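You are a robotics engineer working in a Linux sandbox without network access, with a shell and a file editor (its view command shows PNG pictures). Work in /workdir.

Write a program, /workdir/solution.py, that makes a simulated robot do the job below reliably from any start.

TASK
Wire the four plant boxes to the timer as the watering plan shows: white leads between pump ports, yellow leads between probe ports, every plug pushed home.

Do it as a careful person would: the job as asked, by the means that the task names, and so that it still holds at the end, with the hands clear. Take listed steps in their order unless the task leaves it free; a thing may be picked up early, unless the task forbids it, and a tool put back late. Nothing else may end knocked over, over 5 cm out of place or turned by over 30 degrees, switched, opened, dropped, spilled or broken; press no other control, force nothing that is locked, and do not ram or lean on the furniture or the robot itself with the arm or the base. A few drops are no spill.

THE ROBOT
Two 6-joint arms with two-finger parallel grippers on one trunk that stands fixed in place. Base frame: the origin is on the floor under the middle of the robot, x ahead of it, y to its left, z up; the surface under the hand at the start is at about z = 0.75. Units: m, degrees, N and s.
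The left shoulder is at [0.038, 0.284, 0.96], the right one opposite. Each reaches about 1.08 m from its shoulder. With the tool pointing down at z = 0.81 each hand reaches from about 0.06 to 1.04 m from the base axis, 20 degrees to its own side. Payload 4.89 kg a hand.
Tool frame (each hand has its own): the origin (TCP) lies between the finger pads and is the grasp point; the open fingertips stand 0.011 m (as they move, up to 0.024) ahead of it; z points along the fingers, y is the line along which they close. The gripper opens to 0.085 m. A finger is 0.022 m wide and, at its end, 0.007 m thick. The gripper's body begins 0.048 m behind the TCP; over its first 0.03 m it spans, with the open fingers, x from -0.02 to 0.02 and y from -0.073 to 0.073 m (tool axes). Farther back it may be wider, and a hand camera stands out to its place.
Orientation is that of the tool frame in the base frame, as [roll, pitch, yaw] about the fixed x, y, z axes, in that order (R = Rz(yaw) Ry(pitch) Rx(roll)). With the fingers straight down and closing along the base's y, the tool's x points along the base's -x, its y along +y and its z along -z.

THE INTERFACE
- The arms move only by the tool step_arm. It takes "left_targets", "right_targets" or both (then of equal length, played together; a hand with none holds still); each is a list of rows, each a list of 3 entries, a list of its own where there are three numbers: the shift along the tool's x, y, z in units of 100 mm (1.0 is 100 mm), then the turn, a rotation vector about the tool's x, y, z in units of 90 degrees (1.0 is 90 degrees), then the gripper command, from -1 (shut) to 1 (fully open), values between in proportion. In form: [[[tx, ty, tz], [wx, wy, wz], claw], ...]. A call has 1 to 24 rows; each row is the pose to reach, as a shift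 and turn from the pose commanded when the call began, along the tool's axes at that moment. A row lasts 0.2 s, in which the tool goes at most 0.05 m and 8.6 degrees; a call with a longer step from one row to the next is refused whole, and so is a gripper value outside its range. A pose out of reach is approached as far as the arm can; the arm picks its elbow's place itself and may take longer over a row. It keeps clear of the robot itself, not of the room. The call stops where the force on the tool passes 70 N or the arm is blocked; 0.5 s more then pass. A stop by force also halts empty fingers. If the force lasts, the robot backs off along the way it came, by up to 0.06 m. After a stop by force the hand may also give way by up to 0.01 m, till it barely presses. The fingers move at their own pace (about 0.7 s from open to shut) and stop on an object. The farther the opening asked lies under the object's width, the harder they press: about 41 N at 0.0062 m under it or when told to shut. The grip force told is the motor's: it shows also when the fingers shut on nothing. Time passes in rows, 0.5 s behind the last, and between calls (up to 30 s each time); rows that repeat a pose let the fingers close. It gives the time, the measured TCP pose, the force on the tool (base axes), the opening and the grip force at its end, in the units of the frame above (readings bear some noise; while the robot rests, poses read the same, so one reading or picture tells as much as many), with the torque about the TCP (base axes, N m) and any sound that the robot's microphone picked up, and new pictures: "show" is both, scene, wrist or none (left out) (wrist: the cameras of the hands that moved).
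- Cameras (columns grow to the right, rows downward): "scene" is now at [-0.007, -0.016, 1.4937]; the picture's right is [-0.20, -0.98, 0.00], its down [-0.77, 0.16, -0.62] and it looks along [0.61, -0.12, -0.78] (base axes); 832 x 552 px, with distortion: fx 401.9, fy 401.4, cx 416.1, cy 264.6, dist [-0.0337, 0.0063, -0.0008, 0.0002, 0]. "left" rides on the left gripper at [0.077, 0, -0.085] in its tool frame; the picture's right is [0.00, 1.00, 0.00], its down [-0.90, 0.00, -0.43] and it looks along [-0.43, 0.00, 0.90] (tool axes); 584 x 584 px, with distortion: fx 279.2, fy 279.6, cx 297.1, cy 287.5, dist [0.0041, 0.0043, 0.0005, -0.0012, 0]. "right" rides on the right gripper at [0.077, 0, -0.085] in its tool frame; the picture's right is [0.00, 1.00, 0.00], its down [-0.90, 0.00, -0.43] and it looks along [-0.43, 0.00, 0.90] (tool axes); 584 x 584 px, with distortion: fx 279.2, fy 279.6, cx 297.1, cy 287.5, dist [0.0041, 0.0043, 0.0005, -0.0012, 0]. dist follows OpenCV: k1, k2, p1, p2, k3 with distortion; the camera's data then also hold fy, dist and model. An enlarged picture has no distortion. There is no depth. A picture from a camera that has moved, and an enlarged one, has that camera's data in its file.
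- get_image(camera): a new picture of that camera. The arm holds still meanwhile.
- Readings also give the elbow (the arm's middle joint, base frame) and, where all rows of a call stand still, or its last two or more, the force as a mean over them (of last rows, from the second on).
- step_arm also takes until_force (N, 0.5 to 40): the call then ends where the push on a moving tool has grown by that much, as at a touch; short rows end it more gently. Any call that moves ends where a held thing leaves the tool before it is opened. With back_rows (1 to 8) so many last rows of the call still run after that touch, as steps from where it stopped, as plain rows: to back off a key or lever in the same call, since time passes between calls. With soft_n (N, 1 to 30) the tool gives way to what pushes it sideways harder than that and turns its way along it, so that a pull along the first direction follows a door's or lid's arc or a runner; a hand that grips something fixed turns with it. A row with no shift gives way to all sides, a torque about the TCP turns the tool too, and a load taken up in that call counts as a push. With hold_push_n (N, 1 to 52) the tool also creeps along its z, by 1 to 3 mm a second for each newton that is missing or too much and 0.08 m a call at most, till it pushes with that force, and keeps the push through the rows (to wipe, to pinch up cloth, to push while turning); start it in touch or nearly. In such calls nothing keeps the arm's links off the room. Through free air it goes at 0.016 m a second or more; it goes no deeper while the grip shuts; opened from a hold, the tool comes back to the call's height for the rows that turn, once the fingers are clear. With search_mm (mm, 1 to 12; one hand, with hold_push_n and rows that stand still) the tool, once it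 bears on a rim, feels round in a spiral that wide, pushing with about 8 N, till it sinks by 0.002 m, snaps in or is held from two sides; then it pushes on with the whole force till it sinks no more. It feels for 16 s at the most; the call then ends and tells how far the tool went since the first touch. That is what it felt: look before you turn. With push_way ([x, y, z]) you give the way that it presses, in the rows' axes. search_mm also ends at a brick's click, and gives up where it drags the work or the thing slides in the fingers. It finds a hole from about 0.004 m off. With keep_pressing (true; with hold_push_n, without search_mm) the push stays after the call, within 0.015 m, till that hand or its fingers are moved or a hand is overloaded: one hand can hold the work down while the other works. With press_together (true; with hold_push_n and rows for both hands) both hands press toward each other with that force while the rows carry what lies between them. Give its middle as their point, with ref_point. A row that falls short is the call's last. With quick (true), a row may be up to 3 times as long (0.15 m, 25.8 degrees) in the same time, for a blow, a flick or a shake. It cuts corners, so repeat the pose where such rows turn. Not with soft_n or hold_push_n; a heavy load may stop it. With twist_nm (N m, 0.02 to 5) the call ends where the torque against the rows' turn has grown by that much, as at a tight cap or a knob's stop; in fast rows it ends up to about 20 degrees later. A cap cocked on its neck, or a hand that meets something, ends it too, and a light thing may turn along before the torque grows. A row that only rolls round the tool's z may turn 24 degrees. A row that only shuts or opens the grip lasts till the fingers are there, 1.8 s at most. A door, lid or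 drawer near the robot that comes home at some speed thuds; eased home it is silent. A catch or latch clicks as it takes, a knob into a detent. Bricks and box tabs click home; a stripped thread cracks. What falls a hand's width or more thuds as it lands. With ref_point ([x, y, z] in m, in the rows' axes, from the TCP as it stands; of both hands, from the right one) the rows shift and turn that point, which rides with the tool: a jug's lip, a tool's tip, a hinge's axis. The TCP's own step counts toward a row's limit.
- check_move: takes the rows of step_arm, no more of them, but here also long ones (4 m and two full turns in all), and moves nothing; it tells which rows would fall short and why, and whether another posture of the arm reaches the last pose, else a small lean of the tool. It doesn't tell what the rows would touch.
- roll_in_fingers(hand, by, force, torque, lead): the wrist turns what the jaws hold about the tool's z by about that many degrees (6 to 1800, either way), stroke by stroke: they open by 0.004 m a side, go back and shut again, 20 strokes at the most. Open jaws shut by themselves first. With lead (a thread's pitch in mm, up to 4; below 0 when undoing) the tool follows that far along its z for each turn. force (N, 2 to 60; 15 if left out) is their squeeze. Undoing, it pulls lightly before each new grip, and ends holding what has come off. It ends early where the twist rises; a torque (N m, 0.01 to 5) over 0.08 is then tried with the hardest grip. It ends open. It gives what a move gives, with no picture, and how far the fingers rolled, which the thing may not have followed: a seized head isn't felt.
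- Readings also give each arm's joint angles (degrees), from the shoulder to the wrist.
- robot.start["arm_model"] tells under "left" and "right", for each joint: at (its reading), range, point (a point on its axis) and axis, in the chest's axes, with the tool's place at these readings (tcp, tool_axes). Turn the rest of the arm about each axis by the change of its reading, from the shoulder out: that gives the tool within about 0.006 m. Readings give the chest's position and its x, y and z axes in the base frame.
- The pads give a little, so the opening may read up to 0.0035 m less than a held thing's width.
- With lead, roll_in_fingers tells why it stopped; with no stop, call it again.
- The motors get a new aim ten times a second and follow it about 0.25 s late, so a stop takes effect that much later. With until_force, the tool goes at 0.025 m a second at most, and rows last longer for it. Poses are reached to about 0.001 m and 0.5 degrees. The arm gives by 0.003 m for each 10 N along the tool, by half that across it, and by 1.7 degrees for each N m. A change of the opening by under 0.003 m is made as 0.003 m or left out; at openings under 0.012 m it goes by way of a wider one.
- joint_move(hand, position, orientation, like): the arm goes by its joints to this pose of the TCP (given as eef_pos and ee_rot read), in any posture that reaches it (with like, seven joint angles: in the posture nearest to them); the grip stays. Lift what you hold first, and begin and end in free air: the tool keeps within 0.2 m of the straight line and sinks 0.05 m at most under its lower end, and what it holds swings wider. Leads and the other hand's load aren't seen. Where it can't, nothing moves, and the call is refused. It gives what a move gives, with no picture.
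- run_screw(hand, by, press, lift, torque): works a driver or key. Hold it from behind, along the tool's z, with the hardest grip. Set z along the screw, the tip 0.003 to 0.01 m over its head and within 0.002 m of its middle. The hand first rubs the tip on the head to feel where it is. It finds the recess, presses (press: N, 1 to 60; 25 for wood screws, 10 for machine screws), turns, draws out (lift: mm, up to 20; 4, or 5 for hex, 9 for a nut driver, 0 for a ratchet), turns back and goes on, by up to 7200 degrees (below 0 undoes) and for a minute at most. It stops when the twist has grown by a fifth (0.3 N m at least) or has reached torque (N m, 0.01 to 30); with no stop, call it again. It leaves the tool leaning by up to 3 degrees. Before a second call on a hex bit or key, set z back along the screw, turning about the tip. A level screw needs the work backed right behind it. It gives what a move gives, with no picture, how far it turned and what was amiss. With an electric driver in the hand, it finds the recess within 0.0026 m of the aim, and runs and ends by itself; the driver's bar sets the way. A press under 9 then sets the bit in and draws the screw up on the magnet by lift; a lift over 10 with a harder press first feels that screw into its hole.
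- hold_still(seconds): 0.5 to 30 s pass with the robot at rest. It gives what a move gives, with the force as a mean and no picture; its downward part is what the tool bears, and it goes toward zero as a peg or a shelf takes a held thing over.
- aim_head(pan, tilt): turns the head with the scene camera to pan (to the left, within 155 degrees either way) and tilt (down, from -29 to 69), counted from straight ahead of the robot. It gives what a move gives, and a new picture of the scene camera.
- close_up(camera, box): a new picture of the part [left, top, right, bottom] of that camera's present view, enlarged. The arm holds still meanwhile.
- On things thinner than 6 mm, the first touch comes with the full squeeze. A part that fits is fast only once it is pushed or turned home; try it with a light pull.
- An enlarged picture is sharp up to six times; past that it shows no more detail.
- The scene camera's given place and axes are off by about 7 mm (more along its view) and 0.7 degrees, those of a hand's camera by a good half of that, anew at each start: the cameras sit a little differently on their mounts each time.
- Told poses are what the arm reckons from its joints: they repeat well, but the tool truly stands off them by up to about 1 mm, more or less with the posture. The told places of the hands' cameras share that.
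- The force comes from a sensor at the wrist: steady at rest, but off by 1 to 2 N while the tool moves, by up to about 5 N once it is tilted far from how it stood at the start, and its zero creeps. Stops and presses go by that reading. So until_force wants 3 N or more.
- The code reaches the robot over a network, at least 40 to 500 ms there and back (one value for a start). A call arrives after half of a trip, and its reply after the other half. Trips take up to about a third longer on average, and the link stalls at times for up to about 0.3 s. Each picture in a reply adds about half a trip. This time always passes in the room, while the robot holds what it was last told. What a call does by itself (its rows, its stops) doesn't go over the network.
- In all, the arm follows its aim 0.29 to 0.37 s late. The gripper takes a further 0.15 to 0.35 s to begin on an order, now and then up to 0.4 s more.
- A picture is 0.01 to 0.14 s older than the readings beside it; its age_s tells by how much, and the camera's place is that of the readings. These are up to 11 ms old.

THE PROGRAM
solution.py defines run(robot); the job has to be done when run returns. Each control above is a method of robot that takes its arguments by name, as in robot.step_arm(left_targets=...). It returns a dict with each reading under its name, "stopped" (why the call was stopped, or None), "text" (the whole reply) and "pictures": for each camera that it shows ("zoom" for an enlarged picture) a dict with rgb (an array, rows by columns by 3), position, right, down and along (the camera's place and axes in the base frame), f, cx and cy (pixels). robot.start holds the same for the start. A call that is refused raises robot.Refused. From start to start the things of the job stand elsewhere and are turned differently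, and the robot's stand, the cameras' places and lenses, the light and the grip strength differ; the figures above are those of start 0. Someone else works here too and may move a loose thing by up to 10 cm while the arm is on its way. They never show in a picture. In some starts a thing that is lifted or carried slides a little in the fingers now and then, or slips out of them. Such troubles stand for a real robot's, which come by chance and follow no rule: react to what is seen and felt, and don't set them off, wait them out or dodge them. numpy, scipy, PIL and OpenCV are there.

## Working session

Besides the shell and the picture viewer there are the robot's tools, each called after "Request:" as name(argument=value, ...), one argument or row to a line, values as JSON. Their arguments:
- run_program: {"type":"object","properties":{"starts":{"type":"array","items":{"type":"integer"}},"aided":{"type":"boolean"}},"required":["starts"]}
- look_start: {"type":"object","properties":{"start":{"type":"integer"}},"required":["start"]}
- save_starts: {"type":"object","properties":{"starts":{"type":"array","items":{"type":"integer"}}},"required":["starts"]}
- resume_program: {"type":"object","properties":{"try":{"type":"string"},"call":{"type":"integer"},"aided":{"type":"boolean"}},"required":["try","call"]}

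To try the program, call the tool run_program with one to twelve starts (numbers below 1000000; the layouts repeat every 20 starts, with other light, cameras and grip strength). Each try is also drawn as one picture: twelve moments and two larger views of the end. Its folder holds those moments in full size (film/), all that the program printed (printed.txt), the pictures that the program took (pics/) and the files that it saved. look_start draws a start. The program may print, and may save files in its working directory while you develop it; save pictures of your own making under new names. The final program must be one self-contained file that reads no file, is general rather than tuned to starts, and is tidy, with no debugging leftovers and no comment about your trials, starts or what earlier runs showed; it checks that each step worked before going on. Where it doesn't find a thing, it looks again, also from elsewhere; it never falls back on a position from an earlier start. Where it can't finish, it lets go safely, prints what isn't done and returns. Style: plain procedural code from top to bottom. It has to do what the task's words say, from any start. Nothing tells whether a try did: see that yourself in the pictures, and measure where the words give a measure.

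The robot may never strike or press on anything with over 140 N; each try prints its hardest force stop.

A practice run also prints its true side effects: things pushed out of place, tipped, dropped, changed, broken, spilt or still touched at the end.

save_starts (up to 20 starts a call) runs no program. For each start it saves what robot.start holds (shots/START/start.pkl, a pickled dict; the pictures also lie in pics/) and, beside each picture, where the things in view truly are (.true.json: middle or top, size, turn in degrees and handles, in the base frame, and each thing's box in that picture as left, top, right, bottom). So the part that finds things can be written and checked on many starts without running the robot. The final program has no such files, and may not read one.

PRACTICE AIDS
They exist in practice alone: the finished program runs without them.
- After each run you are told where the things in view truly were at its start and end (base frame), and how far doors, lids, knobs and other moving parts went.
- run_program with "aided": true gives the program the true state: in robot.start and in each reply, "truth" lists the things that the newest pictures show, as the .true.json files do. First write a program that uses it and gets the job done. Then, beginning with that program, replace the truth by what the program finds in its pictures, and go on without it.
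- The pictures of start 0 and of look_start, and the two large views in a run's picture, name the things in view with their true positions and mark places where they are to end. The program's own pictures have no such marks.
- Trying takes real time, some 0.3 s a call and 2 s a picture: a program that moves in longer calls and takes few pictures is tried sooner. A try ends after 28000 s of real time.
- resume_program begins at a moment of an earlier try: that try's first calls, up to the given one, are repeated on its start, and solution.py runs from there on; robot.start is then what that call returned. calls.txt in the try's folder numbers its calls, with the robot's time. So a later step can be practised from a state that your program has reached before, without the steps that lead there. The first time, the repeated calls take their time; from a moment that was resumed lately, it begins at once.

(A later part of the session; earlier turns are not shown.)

```bash
cd /workdir && cat src/10_head.py src/20_geom.py src/60_motion.py
```

```text
"""Wire the four plant boxes to the timer as the watering plan shows.

The head camera finds the rack (timer and boxes) and reads the plan. Each hand
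camera is then calibrated on the row of ports. Lead by lead, a hand finds a
plug, takes it from above, checks how it sits in the fingers and pushes it in
till it snaps home. At the end every port is inspected once more.

Units are metres, newtons and degrees. The rack frame has its origin in the
middle of the row of ports, x into the rack, y to the left and z up.
"""
import cv2
import numpy as np
from scipy import ndimage
from scipy.optimize import least_squares, linear_sum_assignment
from scipy.spatial.transform import Rotation

HANDS = ("left", "right")
SIDE = {"left": 1.0, "right": -1.0}
OTHER = {"left": "right", "right": "left"}
UP = np.array([0.0, 0.0, 1.0])

# The rack.
DESK_Z = 0.75
PORT_OVER_DESK = 0.036
TOP_OVER_PORT = 0.024
BOX_Y = (0.243, 0.168, -0.168, -0.243)
BOX_HUES = {"FERN": (42, 85), "LILY": (4, 17), "PILEA": (125, 160), "POTHOS": (92, 112)}
KINDS = ("pump", "probe")
BOX_PORT_Y = {"pump": 0.016, "probe": -0.016}
TIMER_PORT_Y = {"pump": (0.105, 0.075, 0.045, 0.015), "probe": (-0.015, -0.045, -0.075, -0.105)}
HOLD_Y = (0.11, 0.055, 0.0, -0.055, -0.11) + BOX_Y
HOLE_RADIUS = {"pump": 0.0033, "probe": 0.0023}
PORTS = [(kind, y) for kind in KINDS
         for y in TIMER_PORT_Y[kind] + tuple(box + BOX_PORT_Y[kind] for box in BOX_Y)]

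# The arms.
FULL_GAP = 0.085
WRIST_OFFSET = 0.133
WRIST_TURN = 171.0
REACH = 0.89
OPEN_GAP = 0.02
FINGERTIP = 0.0237
CLEAR_Z = DESK_Z + 0.125
CARRY_Z = DESK_Z + 0.11
IN_FINGERS = np.array([-0.003, 0.0, 0.0177])

# The plan: where its board stands behind the rack, and its cells' spans right of a box's label.
PLAN_FOOT = (0.138, 0.0, 0.0)
PLAN_LEAN = 30.0
PLAN_CELLS = {"pump": (0.055, 0.195), "probe": (0.215, 0.345)}
DIGITS = (
    ".+##+.. .+###+. .+###+. ...+##.",
    "####+.. +##+##+ +#++##+ ...###.",
    "+.+#+.. +#...## ++...## ..+###.",
    "..+#+.. .....## ....+#+ ..#.##.",
    "..+#+.. ....##. ..+##+. .#+.##.",
    "..+#+.. ..+##+. ...+##. +#..##.",
    "..+#+.. .+##... .....## ##++##+",
    "..+#+.. +##.... ##...## #######",
    "++###+. ###++++ ###+##+ ....##.",
    "####### ####### .+###+. ....##.",
)

# The leads. Lengths along a plug count from the middle of its body toward its pin.
PLUG_RADIUS = 0.006
PLUG_FRONT = 0.013
PLUG_TAIL = -0.023
PIN_LENGTH = {"pump": 0.010, "probe": 0.014}
CORD_LENGTH = 0.40
LYING_Z = -0.025
NO_CORD = 25.0
LEVEL_STEPS = np.diag([0.0005, 0.0005, 0, 2, 0])[[0, 1, 3]]


# ---------------------------------------------------------------- geometry

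def turn(axis, degrees):
    return Rotation.from_euler(axis, degrees, degrees=True).as_matrix()


def heading(yaw):
    return np.array([np.cos(np.radians(yaw)), np.sin(np.radians(yaw)), 0.0])


def wrap(degrees):
    return (degrees + 180.0) % 360.0 - 180.0


def tool_axes(yaw, pitch=0.0, roll=0.0):
    """Fingers down with the camera behind them as seen along yaw; pitch swings them forward."""
    return turn("z", yaw) @ turn("x", roll) @ turn("y", -pitch) @ np.diag([-1.0, 1.0, -1.0])


def from_rack(rack, points):
    return np.asarray(points, float) @ turn("z", rack["yaw"]).T + rack["origin"]


def to_rack(rack, points):
    return (np.asarray(points, float) - rack["origin"]) @ turn("z", rack["yaw"])


def project(picture, points):
    """The pixels at which a picture shows base-frame points."""
    offset = np.asarray(points, float) - picture["position"]
    depth = np.maximum(offset @ picture["along"], 1e-3)
    x, y = offset @ picture["right"] / depth, offset @ picture["down"] / depth
    if picture.get("dist") is not None:
        k1, k2, p1, p2, k3 = picture["dist"]
        r2 = x * x + y * y
        gain = 1 + r2 * (k1 + r2 * (k2 + r2 * k3))
        x, y = (x * gain + 2 * p1 * x * y + p2 * (r2 + 2 * x * x),
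                y * gain + p1 * (r2 + 2 * y * y) + 2 * p2 * x * y)
    return np.stack([picture["f"] * x + picture["cx"],
                     picture.get("fy", picture["f"]) * y + picture["cy"]], axis=-1)


def plane_grid(origin, row_axis, rows, column_axis, columns):
    return origin + rows[:, None, None] * row_axis + columns[None, :, None] * column_axis


def resample(picture, grid):
    """The picture's colours at a grid of base-frame points; black outside its view."""
    pixels = np.clip(project(picture, grid), -10, 5000).astype(np.float32)
    return cv2.remap(np.ascontiguousarray(picture["rgb"]), pixels, None, cv2.INTER_LINEAR)


# ---------------------------------------------------------------- moving
# A pose is (x, y, z, yaw, pitch, roll), with the angles as tool_axes takes them.

def arm_base(bot, hand):
    start = bot["robot"].start
    return np.array(start["chest position"]) + start["arm_model"][hand]["point"][0]


def stretch(bot, hand, point):
    return np.linalg.norm((point[:3] - arm_base(bot, hand))[:2])


def arm_heading(bot, hand, point):
    dx, dy = (point[:3] - arm_base(bot, hand))[:2]
    return np.degrees(np.arctan2(dy, dx) + SIDE[hand] * np.arcsin(WRIST_OFFSET / np.hypot(dx, dy)))


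def wrist_yaw(bot, hand, point, yaw):
    """The yaw, give or take full turns, that the wrist can take up at that point."""
    middle = arm_heading(bot, hand, point)
    return middle + np.clip(wrap(yaw - middle), -WRIST_TURN, WRIST_TURN)


def measured(bot, hand):
    position = np.array(bot["reply"][hand + "_eef_pos"], float)
    axes = turn("xyz", bot["reply"][hand + "_ee_rot"]) @ np.diag([-1.0, 1.0, -1.0])
    yaw, roll, pitch = Rotation.from_matrix(axes).as_euler("ZXY", degrees=True)
    middle = arm_heading(bot, hand, position)
    return np.r_[position, middle + wrap(yaw - middle), -pitch, roll]


def split_path(start, waypoints):
    """Poses through the waypoints, no farther apart than one row may go."""
    poses = []
    for end in waypoints:
        angle = abs(end[3] - start[3]) + np.linalg.norm(end[4:] - start[4:])
        count = max(1, int(np.ceil(max(np.linalg.norm(end[:3] - start[:3]) / 0.045, angle / 8.4))))
        poses += [start + (end - start) * k / count for k in range(1, count + 1)]
        start = end
    return poses


def as_row(start, pose, gap):
    axes = tool_axes(*start[3:])
    shift = axes.T @ (pose[:3] - start[:3]) / 0.1
    twist = Rotation.from_matrix(axes.T @ tool_axes(*pose[3:])).as_rotvec(degrees=True) / 90
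    return [shift.tolist(), twist.tolist(), 2 * gap / FULL_GAP - 1]


def move(bot, paths, **options):
    """Lead each named hand through its waypoints. True if nothing stopped the way."""
    poses = {hand: split_path(bot["aim"][hand], path) for hand, path in paths.items()}
    count = max(len(path) for path in poses.values())
    for first in range(0, count, 24):
        part = {hand: [path[min(k, len(path) - 1)] for k in range(first, min(first + 24, count))]
                for hand, path in poses.items()}
        rows = {hand + "_targets": [as_row(bot["aim"][hand], pose, bot["gap"][hand]) for pose in path]
                for hand, path in part.items()}
        reply = bot["reply"] = bot["robot"].step_arm(**rows, **options)
        bot["sounds"] += " " + str(reply.get("heard", ""))
        for hand, path in part.items():
            error = measured(bot, hand) - path[-1]
            if reply["stopped"] or "hold_push_n" in options:
                trust = 1.0
            elif "until_force" in options:
                trust = 0.0
            else:
                trust = 0.5 if np.linalg.norm(error[:3]) < 0.002 else 1.0
            bot["aim"][hand] = path[-1] + trust * error
        if reply["stopped"]:
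            return False
    return True


def rack_pose(rack, point, yaw=0.0, pitch=0.0):
    return np.r_[from_rack(rack, point), rack["yaw"] + yaw, pitch, 0.0]


def park_pose(bot, hand):
    middle = bot["rack"][hand]["origin"][1] if bot["rack"] else 0.0
    return np.array([0.45, middle + 0.5 * SIDE[hand], DESK_Z + 0.25, 0.0, 0.0, 0.0])


def shifted(pose, shift):
    return np.r_[pose[:3] + shift, pose[3:]]


def raised(pose, height):
    return shifted(pose, max(height - pose[2], 0.0) * UP)


def park(bot):
    return move(bot, {hand: [raised(bot["aim"][hand], CLEAR_Z), park_pose(bot, hand)] for hand in HANDS})


def travel(bot, hand, waypoints):
    """Take an empty hand over the rack's height to its waypoints while the other one makes room."""
    paths = {hand: [raised(bot["aim"][hand], CLEAR_Z)] + waypoints}
    other = OTHER[hand]
    if np.linalg.norm((bot["aim"][other] - park_pose(bot, other))[:3]) > 0.02:
        paths[other] = [raised(bot["aim"][other], CLEAR_Z), park_pose(bot, other)]
    if move(bot, paths):
        return True
    move(bot, {other: [raised(bot["aim"][other], CLEAR_Z), park_pose(bot, other)]})
    return move(bot, {hand: [raised(bot["aim"][hand], CLEAR_Z)] + waypoints})


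def set_grip(bot, hand, gap):
    """Open or shut the fingers where the hand stands; gives the opening that they came to."""
    bot["gap"][hand] = gap
    move(bot, {hand: [bot["aim"][hand]]})
    return finger_gap(bot, hand)


def finger_gap(bot, hand):
    return bot["reply"][hand + "_finger_gap"]


def close_up(bot, camera, box):
    reply = bot["robot"].close_up(camera=camera, box=[int(edge) for edge in box])
    return reply["pictures"]["zoom"]


def picture_of(bot, hand, point, size):
    """A close-up of what lies within that size round a point, from where the hand stands."""
    pose, first = measured(bot, hand), bot["robot"].start
    in_tool = tool_axes(*pose[3:]).T @ (point - pose[:3])
    as_at_start = first[hand + "_eef_pos"] + turn("xyz", first[hand + "_ee_rot"]) @ in_tool
    camera = remount(first["pictures"][hand], bot["mount"][hand])
    half = np.clip(0.55 * size * camera["f"] / ((as_at_start - camera["position"]) @ camera["along"]), 50, 280)
    middle = np.clip(project(camera, as_at_start), half, np.array(camera["rgb"].shape[1::-1]) - half)
    return remount(close_up(bot, hand, np.r_[middle - half, middle + half]), bot["mount"][hand])


def view_of(bot, hand, plug, size, cell):
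    return top_view([picture_of(bot, hand, plug[:3], size)], plug[:3], plug[3], size, size, cell)
```

```bash
cd /workdir && cat src/80_handle.py src/90_job.py
```

```text
# ---------------------------------------------------------------- handling a plug
# While a hand holds a plug, offset is the middle of the plug's body in the tool's frame.

def pose_holding(point, angles, offset):
    """The pose that brings what lies at offset in the tool's frame to that point."""
    return np.r_[point - tool_axes(*angles) @ offset, angles]


def grasp_pose(bot, hand, plug):
    return pose_holding(plug[:3], (wrist_yaw(bot, hand, plug, plug[3]), np.clip(plug[4], -25, 25), 0.0), IN_FINGERS)


def near_rack(bot, point, yaw):
    """Whether the gripper, down at the desk over that point, would touch the rack or its plugs."""
    rack = bot["rack"]["left"]
    x, y, _ = to_rack(rack, point)
    sideways = abs(np.sin(np.radians(yaw - rack["yaw"])))
    if any(abs(y - port) < 0.026 for port in bot["seated"]) and x > -0.05 - 0.01 * sideways:
        return True
    return abs(y) < 0.31 and x > -0.022 - 0.035 * sideways


def locate_plug(bot, hand, kind, plug):
    """Measure a plug from both sides and from close by. Gives it and the side views, or None if it's gone."""
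    over = raised(grasp_pose(bot, hand, plug), CLEAR_Z)
    across = heading(plug[3] + 90) * np.copysign(1, (bot["aim"][hand] - over)[:3] @ heading(plug[3] + 90))
    views = []
    for way in (across, -across):
        aside = next((d for d in (0.08, 0.06, 0.04) if stretch(bot, hand, over[:3] + d * way) < REACH), 0.0)
        if not travel(bot, hand, [shifted(over, aside * way)]):
            return None
        views.append(view_of(bot, hand, plug, 0.12, 0.0004))
    known = np.array([other[:2] for lead in bot["leads"][kind] for other in lead["plugs"]])
    close = [found for found, _ in find_plugs(views[0], kind) if abs(wrap(found[3] - plug[3])) < 30
             and np.linalg.norm(found[:2] - plug[:2]) < min(0.025, *np.linalg.norm(found[:2] - known, axis=1) + 0.001)]
    if not close:
        return None
    plug, match = plug_in_space(views, kind, close[0])
    pose = grasp_pose(bot, hand, plug)
    if match < 0.3 or not move(bot, {hand: [raised(pose, CLEAR_Z - 0.01), shifted(pose, 0.035 * UP)]}):
        return None
    plug, match = plug_in_space(views + [view_of(bot, hand, plug, 0.08, 0.0003)], kind, plug)
    return (plug, views) if match > 0.3 else None


def take_plug(bot, hand, plug, views):
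    """Grip the plug under the hand, first rolling it clear of what lies beside it. Gives its offset or None."""
    pose = grasp_pose(bot, hand, plug)
    _, left, forward = tool_axes(*pose[3:]).T
    roll = min(np.arange(-0.012, 0.0121, 0.002), key=lambda shift: 2000 * abs(shift)
               + clutter_beside(views, pose[:3] + IN_FINGERS[2] * forward, plug[3], shift, 2 * PLUG_RADIUS))
    beside = shifted(pose, np.clip(roll, -0.002, 0.002) * left)
    move(bot, {hand: [shifted(beside, -0.018 * forward), beside]}, until_force=5)
    if abs(roll) > 0.003:
        pose = shifted(pose, roll * left)
        height = max((pose - measured(bot, hand))[:3] @ forward, 0.006)
        move(bot, {hand: [shifted(beside, -height * forward)] + [shifted(pose, -height * forward)] * 2 + [pose]},
             until_force=6)
    for _ in range(2):
        here = measured(bot, hand)
        overlap = FINGERTIP - (plug[:3] - here[:3]) @ forward
        if overlap < 0.0005:
            return None
        if abs(set_grip(bot, hand, 0.0) - 2 * PLUG_RADIUS) < 0.0013:
            here = measured(bot, hand)
            return tool_axes(*here[3:]).T @ (plug[:3] - here[:3]) * [1, 0, 1]
        set_grip(bot, hand, OPEN_GAP)
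        if overlap < 0.0025:
            return None
        move(bot, {hand: [shifted(here, (0.0015 - overlap) * forward)]})
    return None


def holds_plug(bot, hand):
    return abs(finger_gap(bot, hand) - 2 * PLUG_RADIUS) < 0.002


def slip_in_fingers(bot, hand, kind, offset):
    """How far the front of the held plug has slid since it was taken, by the hand's camera."""
    pose = measured(bot, hand)
    plug = np.r_[pose[:3] + tool_axes(*pose[3:]) @ offset, pose[3], pose[4]]
    view = view_of(bot, hand, plug, 0.07, 0.0003)
    marks, outward = plug_outline()
    front, step = marks[marks[:, 0] > 0.012], 0.0006 * outward[marks[:, 0] > 0.012]
    slides = np.arange(-0.009, 0.0091, 0.0005)
    plugs = plug + np.outer(slides, np.r_[heading(plug[3]), 0, 0])
    contrast = on_plugs(view, kind, plugs, front - step) - on_plugs(view, kind, plugs, front + step)
    return slides[contrast.mean(axis=1).argmax()]


def carry_to_port(bot, hand, offset, y):
    """Bring the held plug over the other cords and in front of the port at y, keeping its cord off the rack."""
    rack, start = bot["rack"][hand], bot["aim"][hand]
    x_from, y_from, _ = to_rack(rack, start[:3])
    end = raised(pose_holding(from_rack(rack, (-0.105, y, 0.0)), (rack["yaw"], 0, 0), offset), CARRY_Z)
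    bow = np.r_[from_rack(rack, (min(x_from, -0.15) / 2 - 0.075, 0.3 * y_from + 0.7 * y, 0.0)),
                0.4 * start[3] + 0.6 * end[3], 0, 0]
    return move(bot, {hand: [raised(start, CARRY_Z), raised(bow, CARRY_Z), end]}) and holds_plug(bot, hand)


def hold_rack(bot, hand, y):
    """Press the rack down on the desk, a hand's width beside the port at y. True if the hand bears on it."""
    rack = bot["rack"][hand]
    place = min((place for place in HOLD_Y if (place - y) * SIDE[hand] > 0.135), key=lambda place: abs(place - y))
    angles = (rack["yaw"] - 30 * SIDE[hand], 20, 0)
    pose = pose_holding(from_rack(rack, (0.017, place, TOP_OVER_PORT)), angles, np.array([0.011, 0, FINGERTIP]))
    if not move(bot, {hand: [raised(pose, CLEAR_Z), shifted(pose, 0.008 * UP)]}):
        return False
    if move(bot, {hand: [shifted(pose, -0.008 * UP)]}, until_force=4):
        return False
    return move(bot, {hand: [bot["aim"][hand]] * 4}, hold_push_n=30, keep_pressing=True,
                push_way=(-UP @ tool_axes(*angles)).tolist())


def press(bot, hand, kind, offset, y, force, **options):
    """Press the held plug toward the port at y; gives how far it stays short of home."""
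    tip = (offset - [PLUG_FRONT + PIN_LENGTH[kind], 0, 0]).tolist()
    move(bot, {hand: [bot["aim"][hand]] * 5}, hold_push_n=force, push_way=[-1, 0, 0], ref_point=tip, **options)
    here = measured(bot, hand)
    return -PLUG_FRONT - to_rack(bot["rack"][hand], here[:3] + tool_axes(*here[3:]) @ offset)[0]


def press_held(bot, hand, kind, offset, y):
    """Press harder and harder till the plug snaps, while the other hand holds the rack; then ease off."""
    other = OTHER[hand]
    for force in (27, 32, 37, 42, 47) if hold_rack(bot, other, y) else (24,):
        if press(bot, hand, kind, offset, y, force) < -0.003 or "snap" in bot["sounds"]:
            break
    short = press(bot, hand, kind, offset, y, 2)
    move(bot, {other: [raised(bot["aim"][other], CLEAR_Z + 0.01)]})
    return short


def push_home(bot, hand, kind, offset, y):
    """Feel the held plug into the port at y and press till it snaps. True if it is home."""
    rack = bot["rack"][hand]
    inward = heading(rack["yaw"])
    home = pose_holding(seated_plug(rack, y)[:3], (rack["yaw"], 0, 0), offset)
    ready = shifted(home, -(PIN_LENGTH[kind] + 0.005) * inward)
    if not move(bot, {hand: [shifted(ready, 0.044 * UP - 0.004 * inward), ready]}) or not holds_plug(bot, hand):
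        return False
    bot["sounds"] = ""
    # The rack stands loose and gives way most easily at its ends, so a harder push needs the other hand.
    short = press(bot, hand, kind, offset, y, 28 - 42 * abs(y), search_mm=5)
    if "snap" not in bot["sounds"] and short < PIN_LENGTH[kind] - 0.004 and holds_plug(bot, hand):
        short = press_held(bot, hand, kind, offset, y)
    if "snap" in bot["sounds"] and short < 0.005:
        return True
    move(bot, {hand: [shifted(measured(bot, hand), -(PIN_LENGTH[kind] + 0.015) * inward)]})
    return False


def let_go(bot, hand):
    for _ in range(2):
        if set_grip(bot, hand, OPEN_GAP) > OPEN_GAP - 0.004:
            break


def set_down(bot, hand, pose):
    """Lower what the hand holds till it touches near that pose, and let it go."""
    move(bot, {hand: [raised(bot["aim"][hand], CARRY_Z), raised(pose, CARRY_Z), shifted(pose, 0.008 * UP)]})
    move(bot, {hand: [shifted(pose, -0.007 * UP)]}, until_force=4)
    let_go(bot, hand)


def lay_down(bot, hand, offset, spot, tether):
    """Lay the held plug on that spot with its cord toward tether; gives the plug as laid."""
    away = spot - tether
    yaw = wrist_yaw(bot, hand, spot, np.clip(np.degrees(np.arctan2(away[1], away[0])), -100, 100))
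    set_down(bot, hand, pose_holding(spot, (yaw, 0, 0), offset))
    return np.r_[spot, yaw, 0.0]


def draw_out(bot, hand, kind, plug, tether):
    """Take a plug that can't be gripped where it lies by its cord and draw it to a bare spot."""
    view = unveiled(overview(bot, to_rack(bot["rack"][hand], plug[:3])[1], -0.12), kind)
    course = follow_cord(view, kind, plug, [], 0.16)[0]
    best_cost, best = np.inf, None
    for k in range(2, len(course) - 8):
        way = course[k - 1] - course[k + 1]
        yaw = wrap(2 * np.degrees(np.arctan2(way[1], way[0]))) / 2
        cost = clutter_beside([view], course[k], yaw, 0.0, 0.005) + 2 * k
        if cost < best_cost and likeness_at(view, kind, course[k - 1:k + 2]).min() > 0.4 \
                and not near_rack(bot, course[k], yaw) and stretch(bot, hand, course[k]) < REACH:
            best_cost, best = cost, (course[k], (yaw, 0, 0))
    if best is None:
        return
    pose = pose_holding(*best, FINGERTIP * UP)
    travel(bot, hand, [raised(pose, CLEAR_Z), shifted(pose, 0.02 * UP)])
    move(bot, {hand: [shifted(pose, -0.008 * UP)]}, until_force=4)
    move(bot, {hand: [shifted(bot["aim"][hand], -0.0015 * UP)]})
    if 0.001 < set_grip(bot, hand, 0.0) < 0.007:
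        spot = free_spot(bot, view, [hand], tether, plug, 0.07 + np.linalg.norm(best[0] - plug[:3]))
        set_down(bot, hand, shifted(pose, spot - best[0] + 0.008 * UP))
    else:
        let_go(bot, hand)


def grip_at_port(bot, y, gap):
    """Shut a hand on the plug that stands off the port at y by gap; gives that hand."""
    hand = "left" if y > 0 else "right"
    rack = bot["rack"][hand]
    pose = shifted(grasp_pose(bot, hand, seated_plug(rack, y)), -gap * heading(rack["yaw"]))
    if stretch(bot, hand, pose) > REACH:
        hand = OTHER[hand]
    travel(bot, hand, [raised(pose, CLEAR_Z), shifted(pose, 0.02 * UP)])
    move(bot, {hand: [pose]}, until_force=5)
    set_grip(bot, hand, 0.0)
    bot["sounds"] = ""
    return hand


def press_again(bot, kind, y, gap):
    """Push home a plug that stands off its port by gap. True if it is home."""
    hand = grip_at_port(bot, y, gap)
    home = holds_plug(bot, hand) and (press_held(bot, hand, kind, IN_FINGERS, y) < 0.0015 or "snap" in bot["sounds"])
    let_go(bot, hand)
    return home


def lay_out_afresh(bot, y):
    """Unplug the lead at y, lift it clear and lay it along the desk. Gives its plugs as laid, or None."""
    hand = grip_at_port(bot, y, 0.0)
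    rack, other, side = bot["rack"][hand], OTHER[hand], SIDE[hand]
    if holds_plug(bot, hand) and hold_rack(bot, other, y):
        move(bot, {hand: [shifted(bot["aim"][hand], -0.003 * k * heading(rack["yaw"])) for k in range(1, 11)]})
    if "pop" not in bot["sounds"]:
        let_go(bot, hand)
        return None
    move(bot, {other: [raised(bot["aim"][other], CLEAR_Z), park_pose(bot, other)]})
    move(bot, {hand: [raised(bot["aim"][hand], CARRY_Z), rack_pose(rack, (-0.14, y, CORD_LENGTH + 0.07))]},
         until_force=8)
    move(bot, {hand: [rack_pose(rack, (-0.21, 0.05 * side, CORD_LENGTH + 0.04), 90 * side)] * 8})
    set_down(bot, hand, rack_pose(rack, (-0.21, 0.3 * side, LYING_Z + IN_FINGERS[2]), 90 * side))
    return [np.r_[from_rack(rack, (-0.21, place * side, LYING_Z)), 90 * side, 0] for place in (0.3, -0.05)]


# ---------------------------------------------------------------- the job
# A lead is a dict: its loose plugs, whether each was seen in the last survey,
# and the port (by its y) that holds its other end, if any.

def choose_step(bot, kind, ports, attempt):
    """The lead to work on, which of its loose plugs to take, and the port that it goes to."""
    rack = bot["rack"]["left"]
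    for lead in bot["leads"][kind]:
        if lead["port"] in ports:
            return lead, 0, ports[1 - ports.index(lead["port"])]
    spare = [lead for lead in bot["leads"][kind] if lead["port"] is None and any(lead["seen"])]
    if not spare:
        return None
    middle = from_rack(rack, (0, np.mean(ports), 0))
    lead = min(spare, key=lambda lead: sum(np.linalg.norm(plug[:3] - middle) for plug in lead["plugs"]))
    places = to_rack(rack, np.array(lead["plugs"])[:, :3])
    first = (places[:, 0].argmax() + attempt // 2) % 2 if all(lead["seen"]) else np.argmax(lead["seen"])
    return lead, first, min(ports, key=lambda y: abs(y - places[1 - first, 1]))


def choose_hand(bot, plug, y):
    """The hand to take a plug with, and whether it can also put it into the port at y."""
    port = seated_plug(bot["rack"]["left"], y)
    farthest = {hand: max(stretch(bot, hand, plug), stretch(bot, hand, port))
                for hand in HANDS if y * SIDE[hand] > -0.11}
    hand = min(farthest, key=farthest.get)
    if farthest[hand] < REACH:
        return hand, True
    return min(HANDS, key=lambda hand: stretch(bot, hand, plug)), False


def plug_in(bot, kind, lead, index, y):
    """One try to bring a plug of the lead home in the port at y. The hand ends empty."""
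    plug = lead["plugs"][index]
    hand, direct = choose_hand(bot, plug, y)
    tether = (lead["plugs"][1 - index] if lead["port"] is None else seated_plug(bot["rack"][hand], lead["port"]))[:3]
    view = bot["view"] if direct else overview(bot, 0.08 * SIDE[hand])
    offset, pushed = None, False
    if not near_rack(bot, plug[:3], plug[3]):
        located = locate_plug(bot, hand, kind, plug)
        if located is None and not bot["missed"]:
            bot["missed"] = True
            return False
        offset = None if located is None else take_plug(bot, hand, *located)
    lead["handled"], bot["missed"] = True, False
    if offset is None:
        draw_out(bot, hand, kind, plug, tether)
        return False
    if direct and carry_to_port(bot, hand, offset, y):
        pushed = abs(slip_in_fingers(bot, hand, kind, offset)) < 0.0032
        if pushed and push_home(bot, hand, kind, offset, y):
            let_go(bot, hand)
            return True
    if finger_gap(bot, hand) > 0.002:
        spot = free_spot(bot, view, [hand] if direct else HANDS, tether)
        lead["plugs"][index] = lay_down(bot, hand, offset, spot, tether)
    else:
        let_go(bot, hand)
    if pushed:
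        follow_rack(bot)
    return False


def connect(bot, kind, ports):
    """Join two ports by one lead of that kind, trying each plug several times."""
    attempt = 0
    for _ in range(16):
        if bot["seated"].issuperset(ports):
            return
        if bot["leads"].get(kind):
            survey(bot, kind)
        else:
            first_survey(bot, kind)
        step = choose_step(bot, kind, ports, attempt)
        if step is None:
            return
        lead, index, y = step
        attempt += 1
        if lead["port"] is not None and (attempt > 6 or not lead["seen"][index]):
            plugs = lay_out_afresh(bot, lead["port"])
            if plugs:
                attempt = 0
                bot["seated"].discard(lead["port"])
                lead.update(plugs=plugs, port=None, handled=True)
        elif plug_in(bot, kind, lead, index, y):
            attempt = 0
            bot["seated"].add(y)
            lead["port"] = y
            del lead["plugs"][index]
            bot["leads"][kind] = [lead for lead in bot["leads"][kind] if lead["plugs"]]


def note_loose(bot, kind, ports, y):
    """Take note that the plug of the port at y has come out."""
    bot["seated"].discard(y)
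    lead = next((lead for lead in bot["leads"][kind] if lead["port"] == y), None)
    if lead is None:
        lead = {"plugs": []}
        bot["leads"][kind].append(lead)
    lead["plugs"].append(np.r_[from_rack(bot["rack"]["left"], (-0.06, y, LYING_Z)), 0, 0])
    lead.update(port=next((port for port in ports if port in bot["seated"]), None), handled=True)


def wire(bot):
    """Read the plan and make its links, going over them again where the inspection finds fault."""
    rough, plan = study_plan(bot)
    if plan is None or not calibrate(bot, rough):
        return
    links = [(name, kind, (box + BOX_PORT_Y[kind], TIMER_PORT_Y[kind][plan[name, kind] - 1]))
             for name, box in zip(rough["boxes"], BOX_Y) for kind in KINDS]
    # Leads that cross the rack's middle go first, inner boxes before outer ones,
    # so that no slack comes to lie on plugs that are still waiting.
    bot["links"] = sorted(links, key=lambda link: (link[2][0] * link[2][1] > 0, abs(link[2][0])))
    bot["gap"] = dict.fromkeys(HANDS, OPEN_GAP)
    for _ in range(3):
        for _, kind, ports in bot["links"]:
            connect(bot, kind, ports)
        gaps = inspect_ports(bot)
        for _, kind, ports in bot["links"]:
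            for y in bot["seated"].intersection(ports):
                if gaps[y] is None or gaps[y] > 0.003 and not press_again(bot, kind, y, gaps[y]):
                    note_loose(bot, kind, ports, y)
        if len(bot["seated"]) == len(PORTS):
            return


def run(robot):
    bot = {"robot": robot, "reply": robot.start, "gap": dict.fromkeys(HANDS, FULL_GAP), "sounds": "",
           "rack": None, "links": [], "leads": {}, "seated": set(), "missed": False}
    bot["aim"] = {hand: measured(bot, hand) for hand in HANDS}
    try:
        wire(bot)
    except robot.Refused as refusal:
        print("Stopped, as the robot refused a call:", refusal)
    for hand in HANDS:
        if bot["gap"][hand] < OPEN_GAP:
            move(bot, {hand: [shifted(bot["aim"][hand], -0.06 * UP)]}, until_force=4)
            let_go(bot, hand)
    park(bot)
    missing = [f"the {kind} lead of {name}" for name, kind, ports in bot["links"] if not bot["seated"].issuperset(ports)]
    if not bot["links"]:
        print("Not done: no lead is plugged in, as the rack, its ports or its plan weren't seen.")
    elif missing:
        print("Not done:", ", ".join(missing) + ".")
    else:
        print("All eight leads are plugged in as the plan shows.")
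```

```bash
cd /workdir && cat src/30_rack.py src/70_survey.py
```

```text
# ---------------------------------------------------------------- seeing the rack and the plan

def colour_masks(rgb):
    hue, saturation, value = cv2.split(cv2.cvtColor(rgb, cv2.COLOR_RGB2HSV))
    return {name: (hue >= low) & (hue <= high) & (value > 35)
            & (saturation > (125 if name == "LILY" else 75))
            for name, (low, high) in BOX_HUES.items()}


def find_rack(picture):
    """The rack's rough pose and the order of its boxes, from the row of four colours."""
    cell = 0.004
    xs, ys = np.arange(0.4, 1.1, cell), np.arange(-0.75, 0.75, cell)
    best_score, best = 0.15, None
    for yaw in np.arange(-20.0, 21.0, 2.0):
        grid = plane_grid((DESK_Z + PORT_OVER_DESK) * UP, heading(yaw), xs, heading(yaw + 90), ys)
        masks = colour_masks(resample(picture, grid))
        cover = np.array([cv2.GaussianBlur(cv2.blur(mask.astype(np.float32), (16, 32)), (0, 0), 2)
                          for mask in masks.values()])
        slots = np.array([np.roll(cover, -int(round(y / cell)), axis=2) for y in BOX_Y])
        score = (slots.max(axis=0).prod(axis=0) * slots.max(axis=1).prod(axis=0)) ** (1 / 8)
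        row, column = np.unravel_index(score.argmax(), score.shape)
        if score[row, column] > best_score:
            order = linear_sum_assignment(-slots[:, :, row, column])[1]
            best_score = score[row, column]
            best = {"origin": grid[row, column] - 0.04 * heading(yaw), "yaw": yaw,
                    "boxes": [list(masks)[k] for k in order]}
    return best


def digit_glyphs(picture, rack):
    """For each box, small images of the digits that end the two cells of its row in the plan."""
    cell = 0.0007
    axes = turn("z", rack["yaw"]) @ turn("y", PLAN_LEAN)
    grid = plane_grid(from_rack(rack, PLAN_FOOT), axes[:, 2], np.arange(0.26, -0.03, -cell),
                      axes[:, 1], np.arange(0.25, -0.25, -cell))
    sheet = resample(picture, grid)
    labels = {}
    for name, mask in colour_masks(sheet).items():
        outlines = cv2.findContours(mask.astype(np.uint8), cv2.RETR_EXTERNAL, cv2.CHAIN_APPROX_SIMPLE)[0]
        outline = max(outlines, key=cv2.contourArea, default=None)
        if outline is None or cv2.contourArea(outline) * cell ** 2 < 0.002:
            return None
        labels[name] = cv2.moments(cv2.convexHull(outline))
    slope = np.median([m["mu11"] / (m["mu20"] - m["mu02"]) for m in labels.values()])
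    grey = cv2.cvtColor(sheet, cv2.COLOR_RGB2GRAY).astype(np.float32)
    ink = 1 - grey / (cv2.morphologyEx(grey, cv2.MORPH_CLOSE, np.ones((15, 15))) + 1e-3)
    _, _, stats, centres = cv2.connectedComponentsWithStats((ink > 0.45).astype(np.uint8))
    is_letter = (abs(stats[:, 3] * cell - 0.015) < 0.005) & (stats[:, 4] > 0.25 * stats[:, 2] * stats[:, 3]) \
        & (stats[:, 2] * cell > 0.004)
    glyphs = {}
    for name, m in labels.items():
        dx, dy = ((centres - [m["m10"] / m["m00"], m["m01"] / m["m00"]]) * cell).T
        for kind, (near, far) in PLAN_CELLS.items():
            letters = np.flatnonzero(is_letter & (dx > near) & (dx < far) & (abs(dy - slope * dx) < 0.017))
            if len(letters) < 2:
                return None
            left, top, width, height = stats[letters[dx[letters].argmax()], :4]
            glyphs[name, kind] = cv2.resize(ink[top:top + height, left:left + width], (7, 10),
                                            interpolation=cv2.INTER_AREA)
    return glyphs


def read_plan(picture, rack):
    """The timer port's number for each (box, kind of lead), or None if the plan isn't legible."""
    glyphs = digit_glyphs(picture, rack)
    if glyphs is None:
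        return None
    shapes = np.array([[[".+#".index(mark) for mark in part] for part in line.split()]
                       for line in DIGITS]).transpose(1, 0, 2)
    plan = {}
    for kind in KINDS:
        likeness = np.array([[np.corrcoef(glyphs[name, kind].ravel(), shape.ravel())[0, 1]
                              for shape in shapes] for name in BOX_HUES])
        rows, digits = linear_sum_assignment(-np.nan_to_num(likeness))
        if not likeness[rows, digits].min() > 0.6:
            return None
        plan.update({(name, kind): int(digit) + 1 for name, digit in zip(BOX_HUES, digits)})
    return plan


def dark_discs(picture, rack, ys, zs):
    """Hole-like spots on the rack's face within the given ranges: (kind, y, z) for each."""
    cell = 0.0004
    grid = plane_grid(rack["origin"], UP, np.arange(*zs, cell), heading(rack["yaw"] + 90), np.arange(*ys, cell))
    face = resample(picture, grid).max(axis=2).astype(np.float32)
    discs = []
    for kind, radius in HOLE_RADIUS.items():
        half = int((radius + 0.002) / cell)
        distance = np.hypot(*np.mgrid[-half:half + 1, -half:half + 1])
        pattern = np.clip((distance - radius / cell) / 2 + 0.5, 0, 1).astype(np.float32)
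        match = cv2.matchTemplate(face, pattern, cv2.TM_CCOEFF_NORMED)
        match[cv2.matchTemplate(face, pattern, cv2.TM_CCOEFF) < pattern.size] = 0
        peaks = (match > 0.72) & (match == cv2.dilate(match, np.ones((9, 9))))
        for row, column in np.argwhere(peaks[1:-1, 1:-1]) + 1:
            fine = [0.5 * (a - c) / (a - 2 * b + c - 1e-9)
                    for a, b, c in (match[row - 1:row + 2, column], match[row, column - 1:column + 2])]
            discs.append((kind, ys[0] + (column + half + fine[1]) * cell, zs[0] + (row + half + fine[0]) * cell))
    return discs


def match_ports(picture, rack, middle, doubt):
    """Ports seen within doubt of where the rack's pose puts them: their y and their pixels."""
    discs = dark_discs(picture, rack, (middle - 0.16, middle + 0.16), (-doubt - 0.007, doubt + 0.007))
    spots = np.array([complex(y, z) for _, y, z in discs])
    model = np.array([y for _, y in PORTS])
    alike = np.array([[disc[0] == kind for disc in discs] for kind, _ in PORTS], bool)
    pairs = np.argwhere(alike & (abs(spots - model[:, None]) < doubt))
    best_score, best = 0.0, None
    for port_a, spot_a in pairs:
        for port_b, spot_b in pairs[model[pairs[:, 0]] > model[port_a]]:
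            scale = (spots[spot_b] - spots[spot_a]) / (model[port_b] - model[port_a])
            if abs(scale - 1) < 5 * doubt:
                expected = spots[spot_a] + scale * (model - model[port_a])
                miss = np.where(alike, abs(spots - expected[:, None]), 1.0)
                score = np.exp(-(miss.min(axis=1) / 0.002) ** 2).sum()
                if score > best_score:
                    best_score, best = score, miss
    if best_score < 2.3:
        return None
    seen = best.min(axis=1) < 0.0025
    found = spots[best.argmin(axis=1)[seen]]
    return model[seen], project(picture, from_rack(rack, np.c_[0 * found.real, found.real, found.imag]))


def remount(picture, mount):
    """The picture with its camera shifted and turned by mount, along the camera's own axes."""
    axes = np.c_[picture["right"], picture["down"], picture["along"]]
    right, down, along = (axes @ Rotation.from_rotvec(mount[3:]).as_matrix()).T
    return dict(picture, position=picture["position"] + axes @ mount[:3], right=right, down=down, along=along)


def fit_rack(sightings, rough):
    """The rack's pose and the camera's mount error that best explain the sighted ports."""
    spread = np.array([0.03, 0.03, 0.004, 3.0] + [0.004] * 3 + [0.007] * 3)

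    def unpack(values):
        values = values * spread
        return dict(rough, origin=rough["origin"] + values[:3], yaw=rough["yaw"] + values[3]), values[4:]

    def misses(values):
        rack, mount = unpack(values)
        parts = []
        for picture, ys, pixels in sightings:
            points = from_rack(rack, np.outer(ys, [0, 1, 0]))
            metres = np.linalg.norm(points - picture["position"], axis=1) / picture["f"]
            parts.append(((project(remount(picture, mount), points) - pixels) * metres[:, None]).ravel())
        return np.concatenate(parts)

    fit = least_squares(lambda values: np.r_[misses(values) / 0.0005, values], np.zeros(10), loss="soft_l1")
    return *unpack(fit.x), np.sqrt(np.mean(misses(fit.x) ** 2))


# ---------------------------------------------------------------- looking round

def study_plan(bot):
    """The rack's rough pose and the plan, from the head camera; (None, None) if it can't see them."""
    robot = bot["robot"]
    park(bot)
    for aim in (None, (0, 45), (12, 38), (-12, 38), (0, 55)):
        reply = robot.aim_head(pan=aim[0], tilt=aim[1]) if aim else robot.get_image(camera="scene")
        picture = reply["pictures"]["scene"]
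        rack = find_rack(picture)
        if rack is None:
            continue
        corners = [(x, y, z) for x, z in ((0.10, -0.02), (0.26, 0.22)) for y in (-0.25, 0.25)]
        pixels = np.clip(project(picture, from_rack(rack, corners)), 0, picture["rgb"].shape[1::-1])
        plan = read_plan(close_up(bot, "scene", np.r_[pixels.min(axis=0), pixels.max(axis=0)]), rack)
        if plan:
            return rack, plan
    return None, None


def calibrate(bot, rough):
    """View the ports from several sides to get, for each hand, the rack's pose and its camera's mount."""
    views = (((-0.10, 0.17, 0.09), 0, 30, (130, 130, 460, 460)),
             ((-0.06, 0.16, 0.06), 55, 25, (130, 150, 460, 480)),
             ((-0.06, 0.20, 0.05), 0, 45, (130, 130, 460, 460)),
             ((-0.06, 0.16, 0.06), -55, 25, (130, 150, 460, 480)),
             ((-0.05, 0.15, 0.05), 0, 0, (170, 260, 420, 510)))
    for sidestep in (0.0, 0.03, -0.02):
        bot["rack"] = dict.fromkeys(HANDS + ("scene",), rough)
        bot["mount"] = dict.fromkeys(HANDS, np.zeros(6))
        sightings, miss = {hand: [] for hand in HANDS}, dict.fromkeys(HANDS, np.inf)
        for (x, y, z), yaw, pitch, box in views:
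            move(bot, {hand: [rack_pose(bot["rack"][hand], (x, (y + sidestep) * SIDE[hand], z), yaw, pitch)]
                       for hand in HANDS})
            for hand in HANDS:
                picture = close_up(bot, hand, box)
                ports = match_ports(remount(picture, bot["mount"][hand]), bot["rack"][hand],
                                    0.16 * SIDE[hand], 0.02 if sightings[hand] else 0.05)
                if ports:
                    sightings[hand].append((picture, *ports))
                    bot["rack"][hand], bot["mount"][hand], miss[hand] = fit_rack(sightings[hand], rough)
        if all(len(sightings[hand]) >= 4 and miss[hand] < 0.0005 for hand in HANDS):
            return True
    return False


def shift_rack(bot, old, new):
    """Carry each camera's idea of the rack's pose along with a move from old to new."""
    bot["rack"] = {camera: dict(rack, origin=from_rack(new, to_rack(old, rack["origin"])),
                                yaw=rack["yaw"] + new["yaw"] - old["yaw"])
                   for camera, rack in bot["rack"].items()}


def sight_port(bot, kind, y):
    """Where a free port is seen in the rack's frame, or None."""
    hand = "left" if y > 0 else "right"
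    rack = bot["rack"][hand]
    travel(bot, hand, [rack_pose(rack, (-0.02, y, 0.085), 0, 25)])
    picture = picture_of(bot, hand, from_rack(rack, (0, y, 0)), 0.08)
    holes = [np.array([0, *place]) for name, *place in dark_discs(picture, rack, (y - 0.02, y + 0.02), (-0.02, 0.02))
             if name == kind]
    if not holes:
        return None
    eye = to_rack(rack, picture["position"])
    sight = min(holes, key=lambda hole: np.linalg.norm(hole - [0, y, 0])) - eye
    return eye - sight * eye[2] / sight[2]


def follow_rack(bot):
    """Look where the rack stands now: roughly with the head, then at its outermost free ports."""
    park(bot)
    old, new = bot["rack"]["scene"], find_rack(bot["robot"].get_image(camera="scene")["pictures"]["scene"])
    if new and (np.linalg.norm(new["origin"] - old["origin"]) > 0.012 or abs(new["yaw"] - old["yaw"]) > 3):
        shift_rack(bot, old, new)
    free = sorted((y, kind) for kind, y in PORTS if y not in bot["seated"])
    seen = [(y, sight_port(bot, kind, y)) for y, kind in sorted({free[0], free[-1]})]
    seen = [(y, point) for y, point in seen if point is not None]
    if any(np.linalg.norm(point - [0, y, 0]) > 0.002 for y, point in seen):
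        span = seen[-1][1] - seen[0][1]
        yaw = np.degrees(np.arctan2(-span[0], span[1])) if span[1] > 0.1 else 0.0
        origin = np.mean([point - y * heading(yaw + 90) for y, point in seen], axis=0)
        old = bot["rack"]["left"]
        shift_rack(bot, old, {"origin": from_rack(old, origin), "yaw": old["yaw"] + yaw})


def overview(bot, y, x=-0.15):
    """A top view of the desk in front of the rack, from above that place in the rack's frame."""
    hand = min(HANDS, key=lambda h: stretch(bot, h, from_rack(bot["rack"][h], (x, y, 0))))
    rack = bot["rack"][hand]
    travel(bot, hand, [rack_pose(rack, (x, y, 0.2), 0, 7)])
    pictures = [remount(close_up(bot, hand, box), bot["mount"][hand])
                for box in ((0, 0, 312, 312), (272, 0, 584, 312))]
    bot["view"] = top_view(pictures, from_rack(rack, (-0.16, y, LYING_Z)), rack["yaw"], 0.31, 0.62, 0.001)
    return bot["view"]


def seated_plug(rack, y):
    return np.r_[from_rack(rack, (-PLUG_FRONT, y, 0.0)), rack["yaw"], 0.0]


def inspect_ports(bot):
    """For each port that was filled, how far its plug stands off it; None where the plug is gone."""
    gaps = {}
    for hand, middle in (("left", 0.205), ("left", 0.06), ("right", -0.06), ("right", -0.205)):
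        rack = bot["rack"][hand]
        travel(bot, hand, [rack_pose(rack, (-0.015, middle + 0.07 * SIDE[hand], 0.11), 90 * SIDE[hand])])
        view = view_of(bot, hand, seated_plug(rack, middle), 0.15, 0.0004)
        for kind, y in PORTS:
            if y in bot["seated"] and abs(y - middle) < 0.06:
                offs = np.arange(-0.006, PIN_LENGTH[kind], 0.0005)
                plugs = seated_plug(rack, y) - np.outer(offs, np.r_[heading(rack["yaw"]), 0, 0])
                match = outline_match(view, kind, plugs, 0.0015)
                gaps[y] = offs[match.argmax()] if match.max() > 0.2 else None
    return gaps


def loose_plugs(bot, view, kind):
    """The plugs of a view that aren't in a port."""
    seated = [project(view, seated_plug(bot["rack"]["left"], y)[:3]) for y in bot["seated"]]
    return [(plug, quality) for plug, quality in find_plugs(view, kind)
            if all(np.linalg.norm(project(view, plug[:3]) - pixel) * view["cell"] > 0.018 for pixel in seated)]


def sight_plugs(bot, kind, count, places):
    """Look from place after place till that many loose plugs are clearly seen."""
    plugs, views = [], []
    for place in places:
        views.append(overview(bot, *place))
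        for view in (views[-1], unveiled(views[-1], kind)):
            plugs = best_apart(plugs + loose_plugs(bot, view, kind))
            if sum(quality > 0.5 for _, quality in plugs) >= count:
                return plugs, views
    return plugs, views


def cord_costs(views, kind, plugs):
    """For each two plugs, how unlikely it looks that one cord joins them."""
    costs = np.full((len(plugs), len(plugs)), NO_CORD)
    for view in views if len(plugs) > 2 else []:
        for k, plug in enumerate(plugs):
            if costs[k].min() > 0.3 * NO_CORD:
                endings = follow_cord(view, kind, plug, plugs, CORD_LENGTH + 0.04)[1]
                costs[k] = costs[:, k] = np.minimum(costs[k], endings)
    return costs


def first_survey(bot, kind):
    """Find the unused leads of one kind, starting over their tray."""
    side = 1 if kind == "pump" else -1
    count = sum(name == kind and y not in bot["seated"] for name, y in PORTS)
    found, views = sight_plugs(bot, kind, count, [(y * side,) for y in (0.2, 0.4, 0.0, -0.2, -0.4)])
    plugs = [plug for plug, _ in found[:min(count, len(found)) // 2 * 2]]
    apart = np.array([[np.linalg.norm(a[:3] - b[:3]) for a in plugs] for b in plugs])
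    pairs = cheapest_pairing(cord_costs(views, kind, plugs) + 20 * apart, list(range(len(plugs))))[0]
    bot["leads"][kind] = [{"plugs": [plugs[a], plugs[b]], "seen": [True, True], "port": None} for a, b in pairs]


def survey(bot, kind):
    """Bring the leads of one kind up to date: where their loose plugs lie and which belong together."""
    leads = bot["leads"][kind]
    owners = [k for k, lead in enumerate(leads) for _ in lead["plugs"]]
    plugs = [plug for lead in leads for plug in lead["plugs"]]
    side = np.sign(np.mean([to_rack(bot["rack"]["left"], plug[:3])[1] for plug in plugs]))
    places = [(0.2 * side,), (0.0, -0.12), (0.36 * side, -0.12), (-0.2 * side,)]
    found, views = sight_plugs(bot, kind, len(plugs), places)
    costs = np.zeros((len(plugs), len(found)))
    for k, plug in enumerate(plugs):
        weight = 0.3 if leads[owners[k]].get("handled") else 1.0
        costs[k] = [weight * np.log1p(np.linalg.norm(plug[:2] - other[:2]) / 0.01) - 8 * min(quality, 0.65)
                    for other, quality in found]
    seen, matches = linear_sum_assignment(costs)
    for old, new in zip(seen, matches):
        plugs[old] = found[new][0]

    owners += [k for k, lead in enumerate(leads) if lead["port"] is not None]
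    costs = np.full((len(owners), len(owners)), NO_CORD)
    costs[:len(plugs), :len(plugs)] = cord_costs(views, kind, plugs)
    costs[len(plugs):, len(plugs):] = np.inf
    costs += 0.25 * NO_CORD * np.not_equal.outer(owners, owners)
    bot["leads"][kind] = [{"plugs": [plugs[k] for k in pair if k < len(plugs)],
                           "seen": [k in seen for k in pair if k < len(plugs)],
                           "port": leads[owners[pair[1]]]["port"] if pair[1] >= len(plugs) else None}
                          for pair in cheapest_pairing(costs, list(range(len(owners))))[0]]


def free_spot(bot, view, hands, tether, start=None, drag=0.0):
    """A bare place that the hands reach, within a slack cord of tether and at least drag away from start."""
    taken = (np.maximum(view["pump"], view["probe"]) > 0.6) | (view["rim"] > 0) | ~view["seen"]
    taken = cv2.morphologyEx(taken.astype(np.uint8), cv2.MORPH_OPEN, np.ones((2, 2)))
    room = cv2.distanceTransform(np.pad(1 - taken, 1), cv2.DIST_L2, 5)[1:-1, 1:-1] * view["cell"]

    def distance(point):
        return np.linalg.norm(view["grid"][..., :2] - point[:2], axis=2)

    x, y, _ = np.moveaxis(to_rack(bot["rack"]["left"], view["grid"]), -1, 0)
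    excess = [abs(x + 0.175) - 0.06, abs(y) - 0.37, abs(distance(tether) - 0.21) - 0.06]
    excess += [distance(arm_base(bot, hand)) - REACH + 0.04 for hand in hands]
    excess += [] if start is None else [drag - distance(start)]
    merit = np.minimum(room, 0.045) - 0.03 * distance(view["position"]) - 0.7 * np.maximum(excess, 0).sum(axis=0)
    return view["grid"][np.unravel_index(merit.argmax(), merit.shape)]
```

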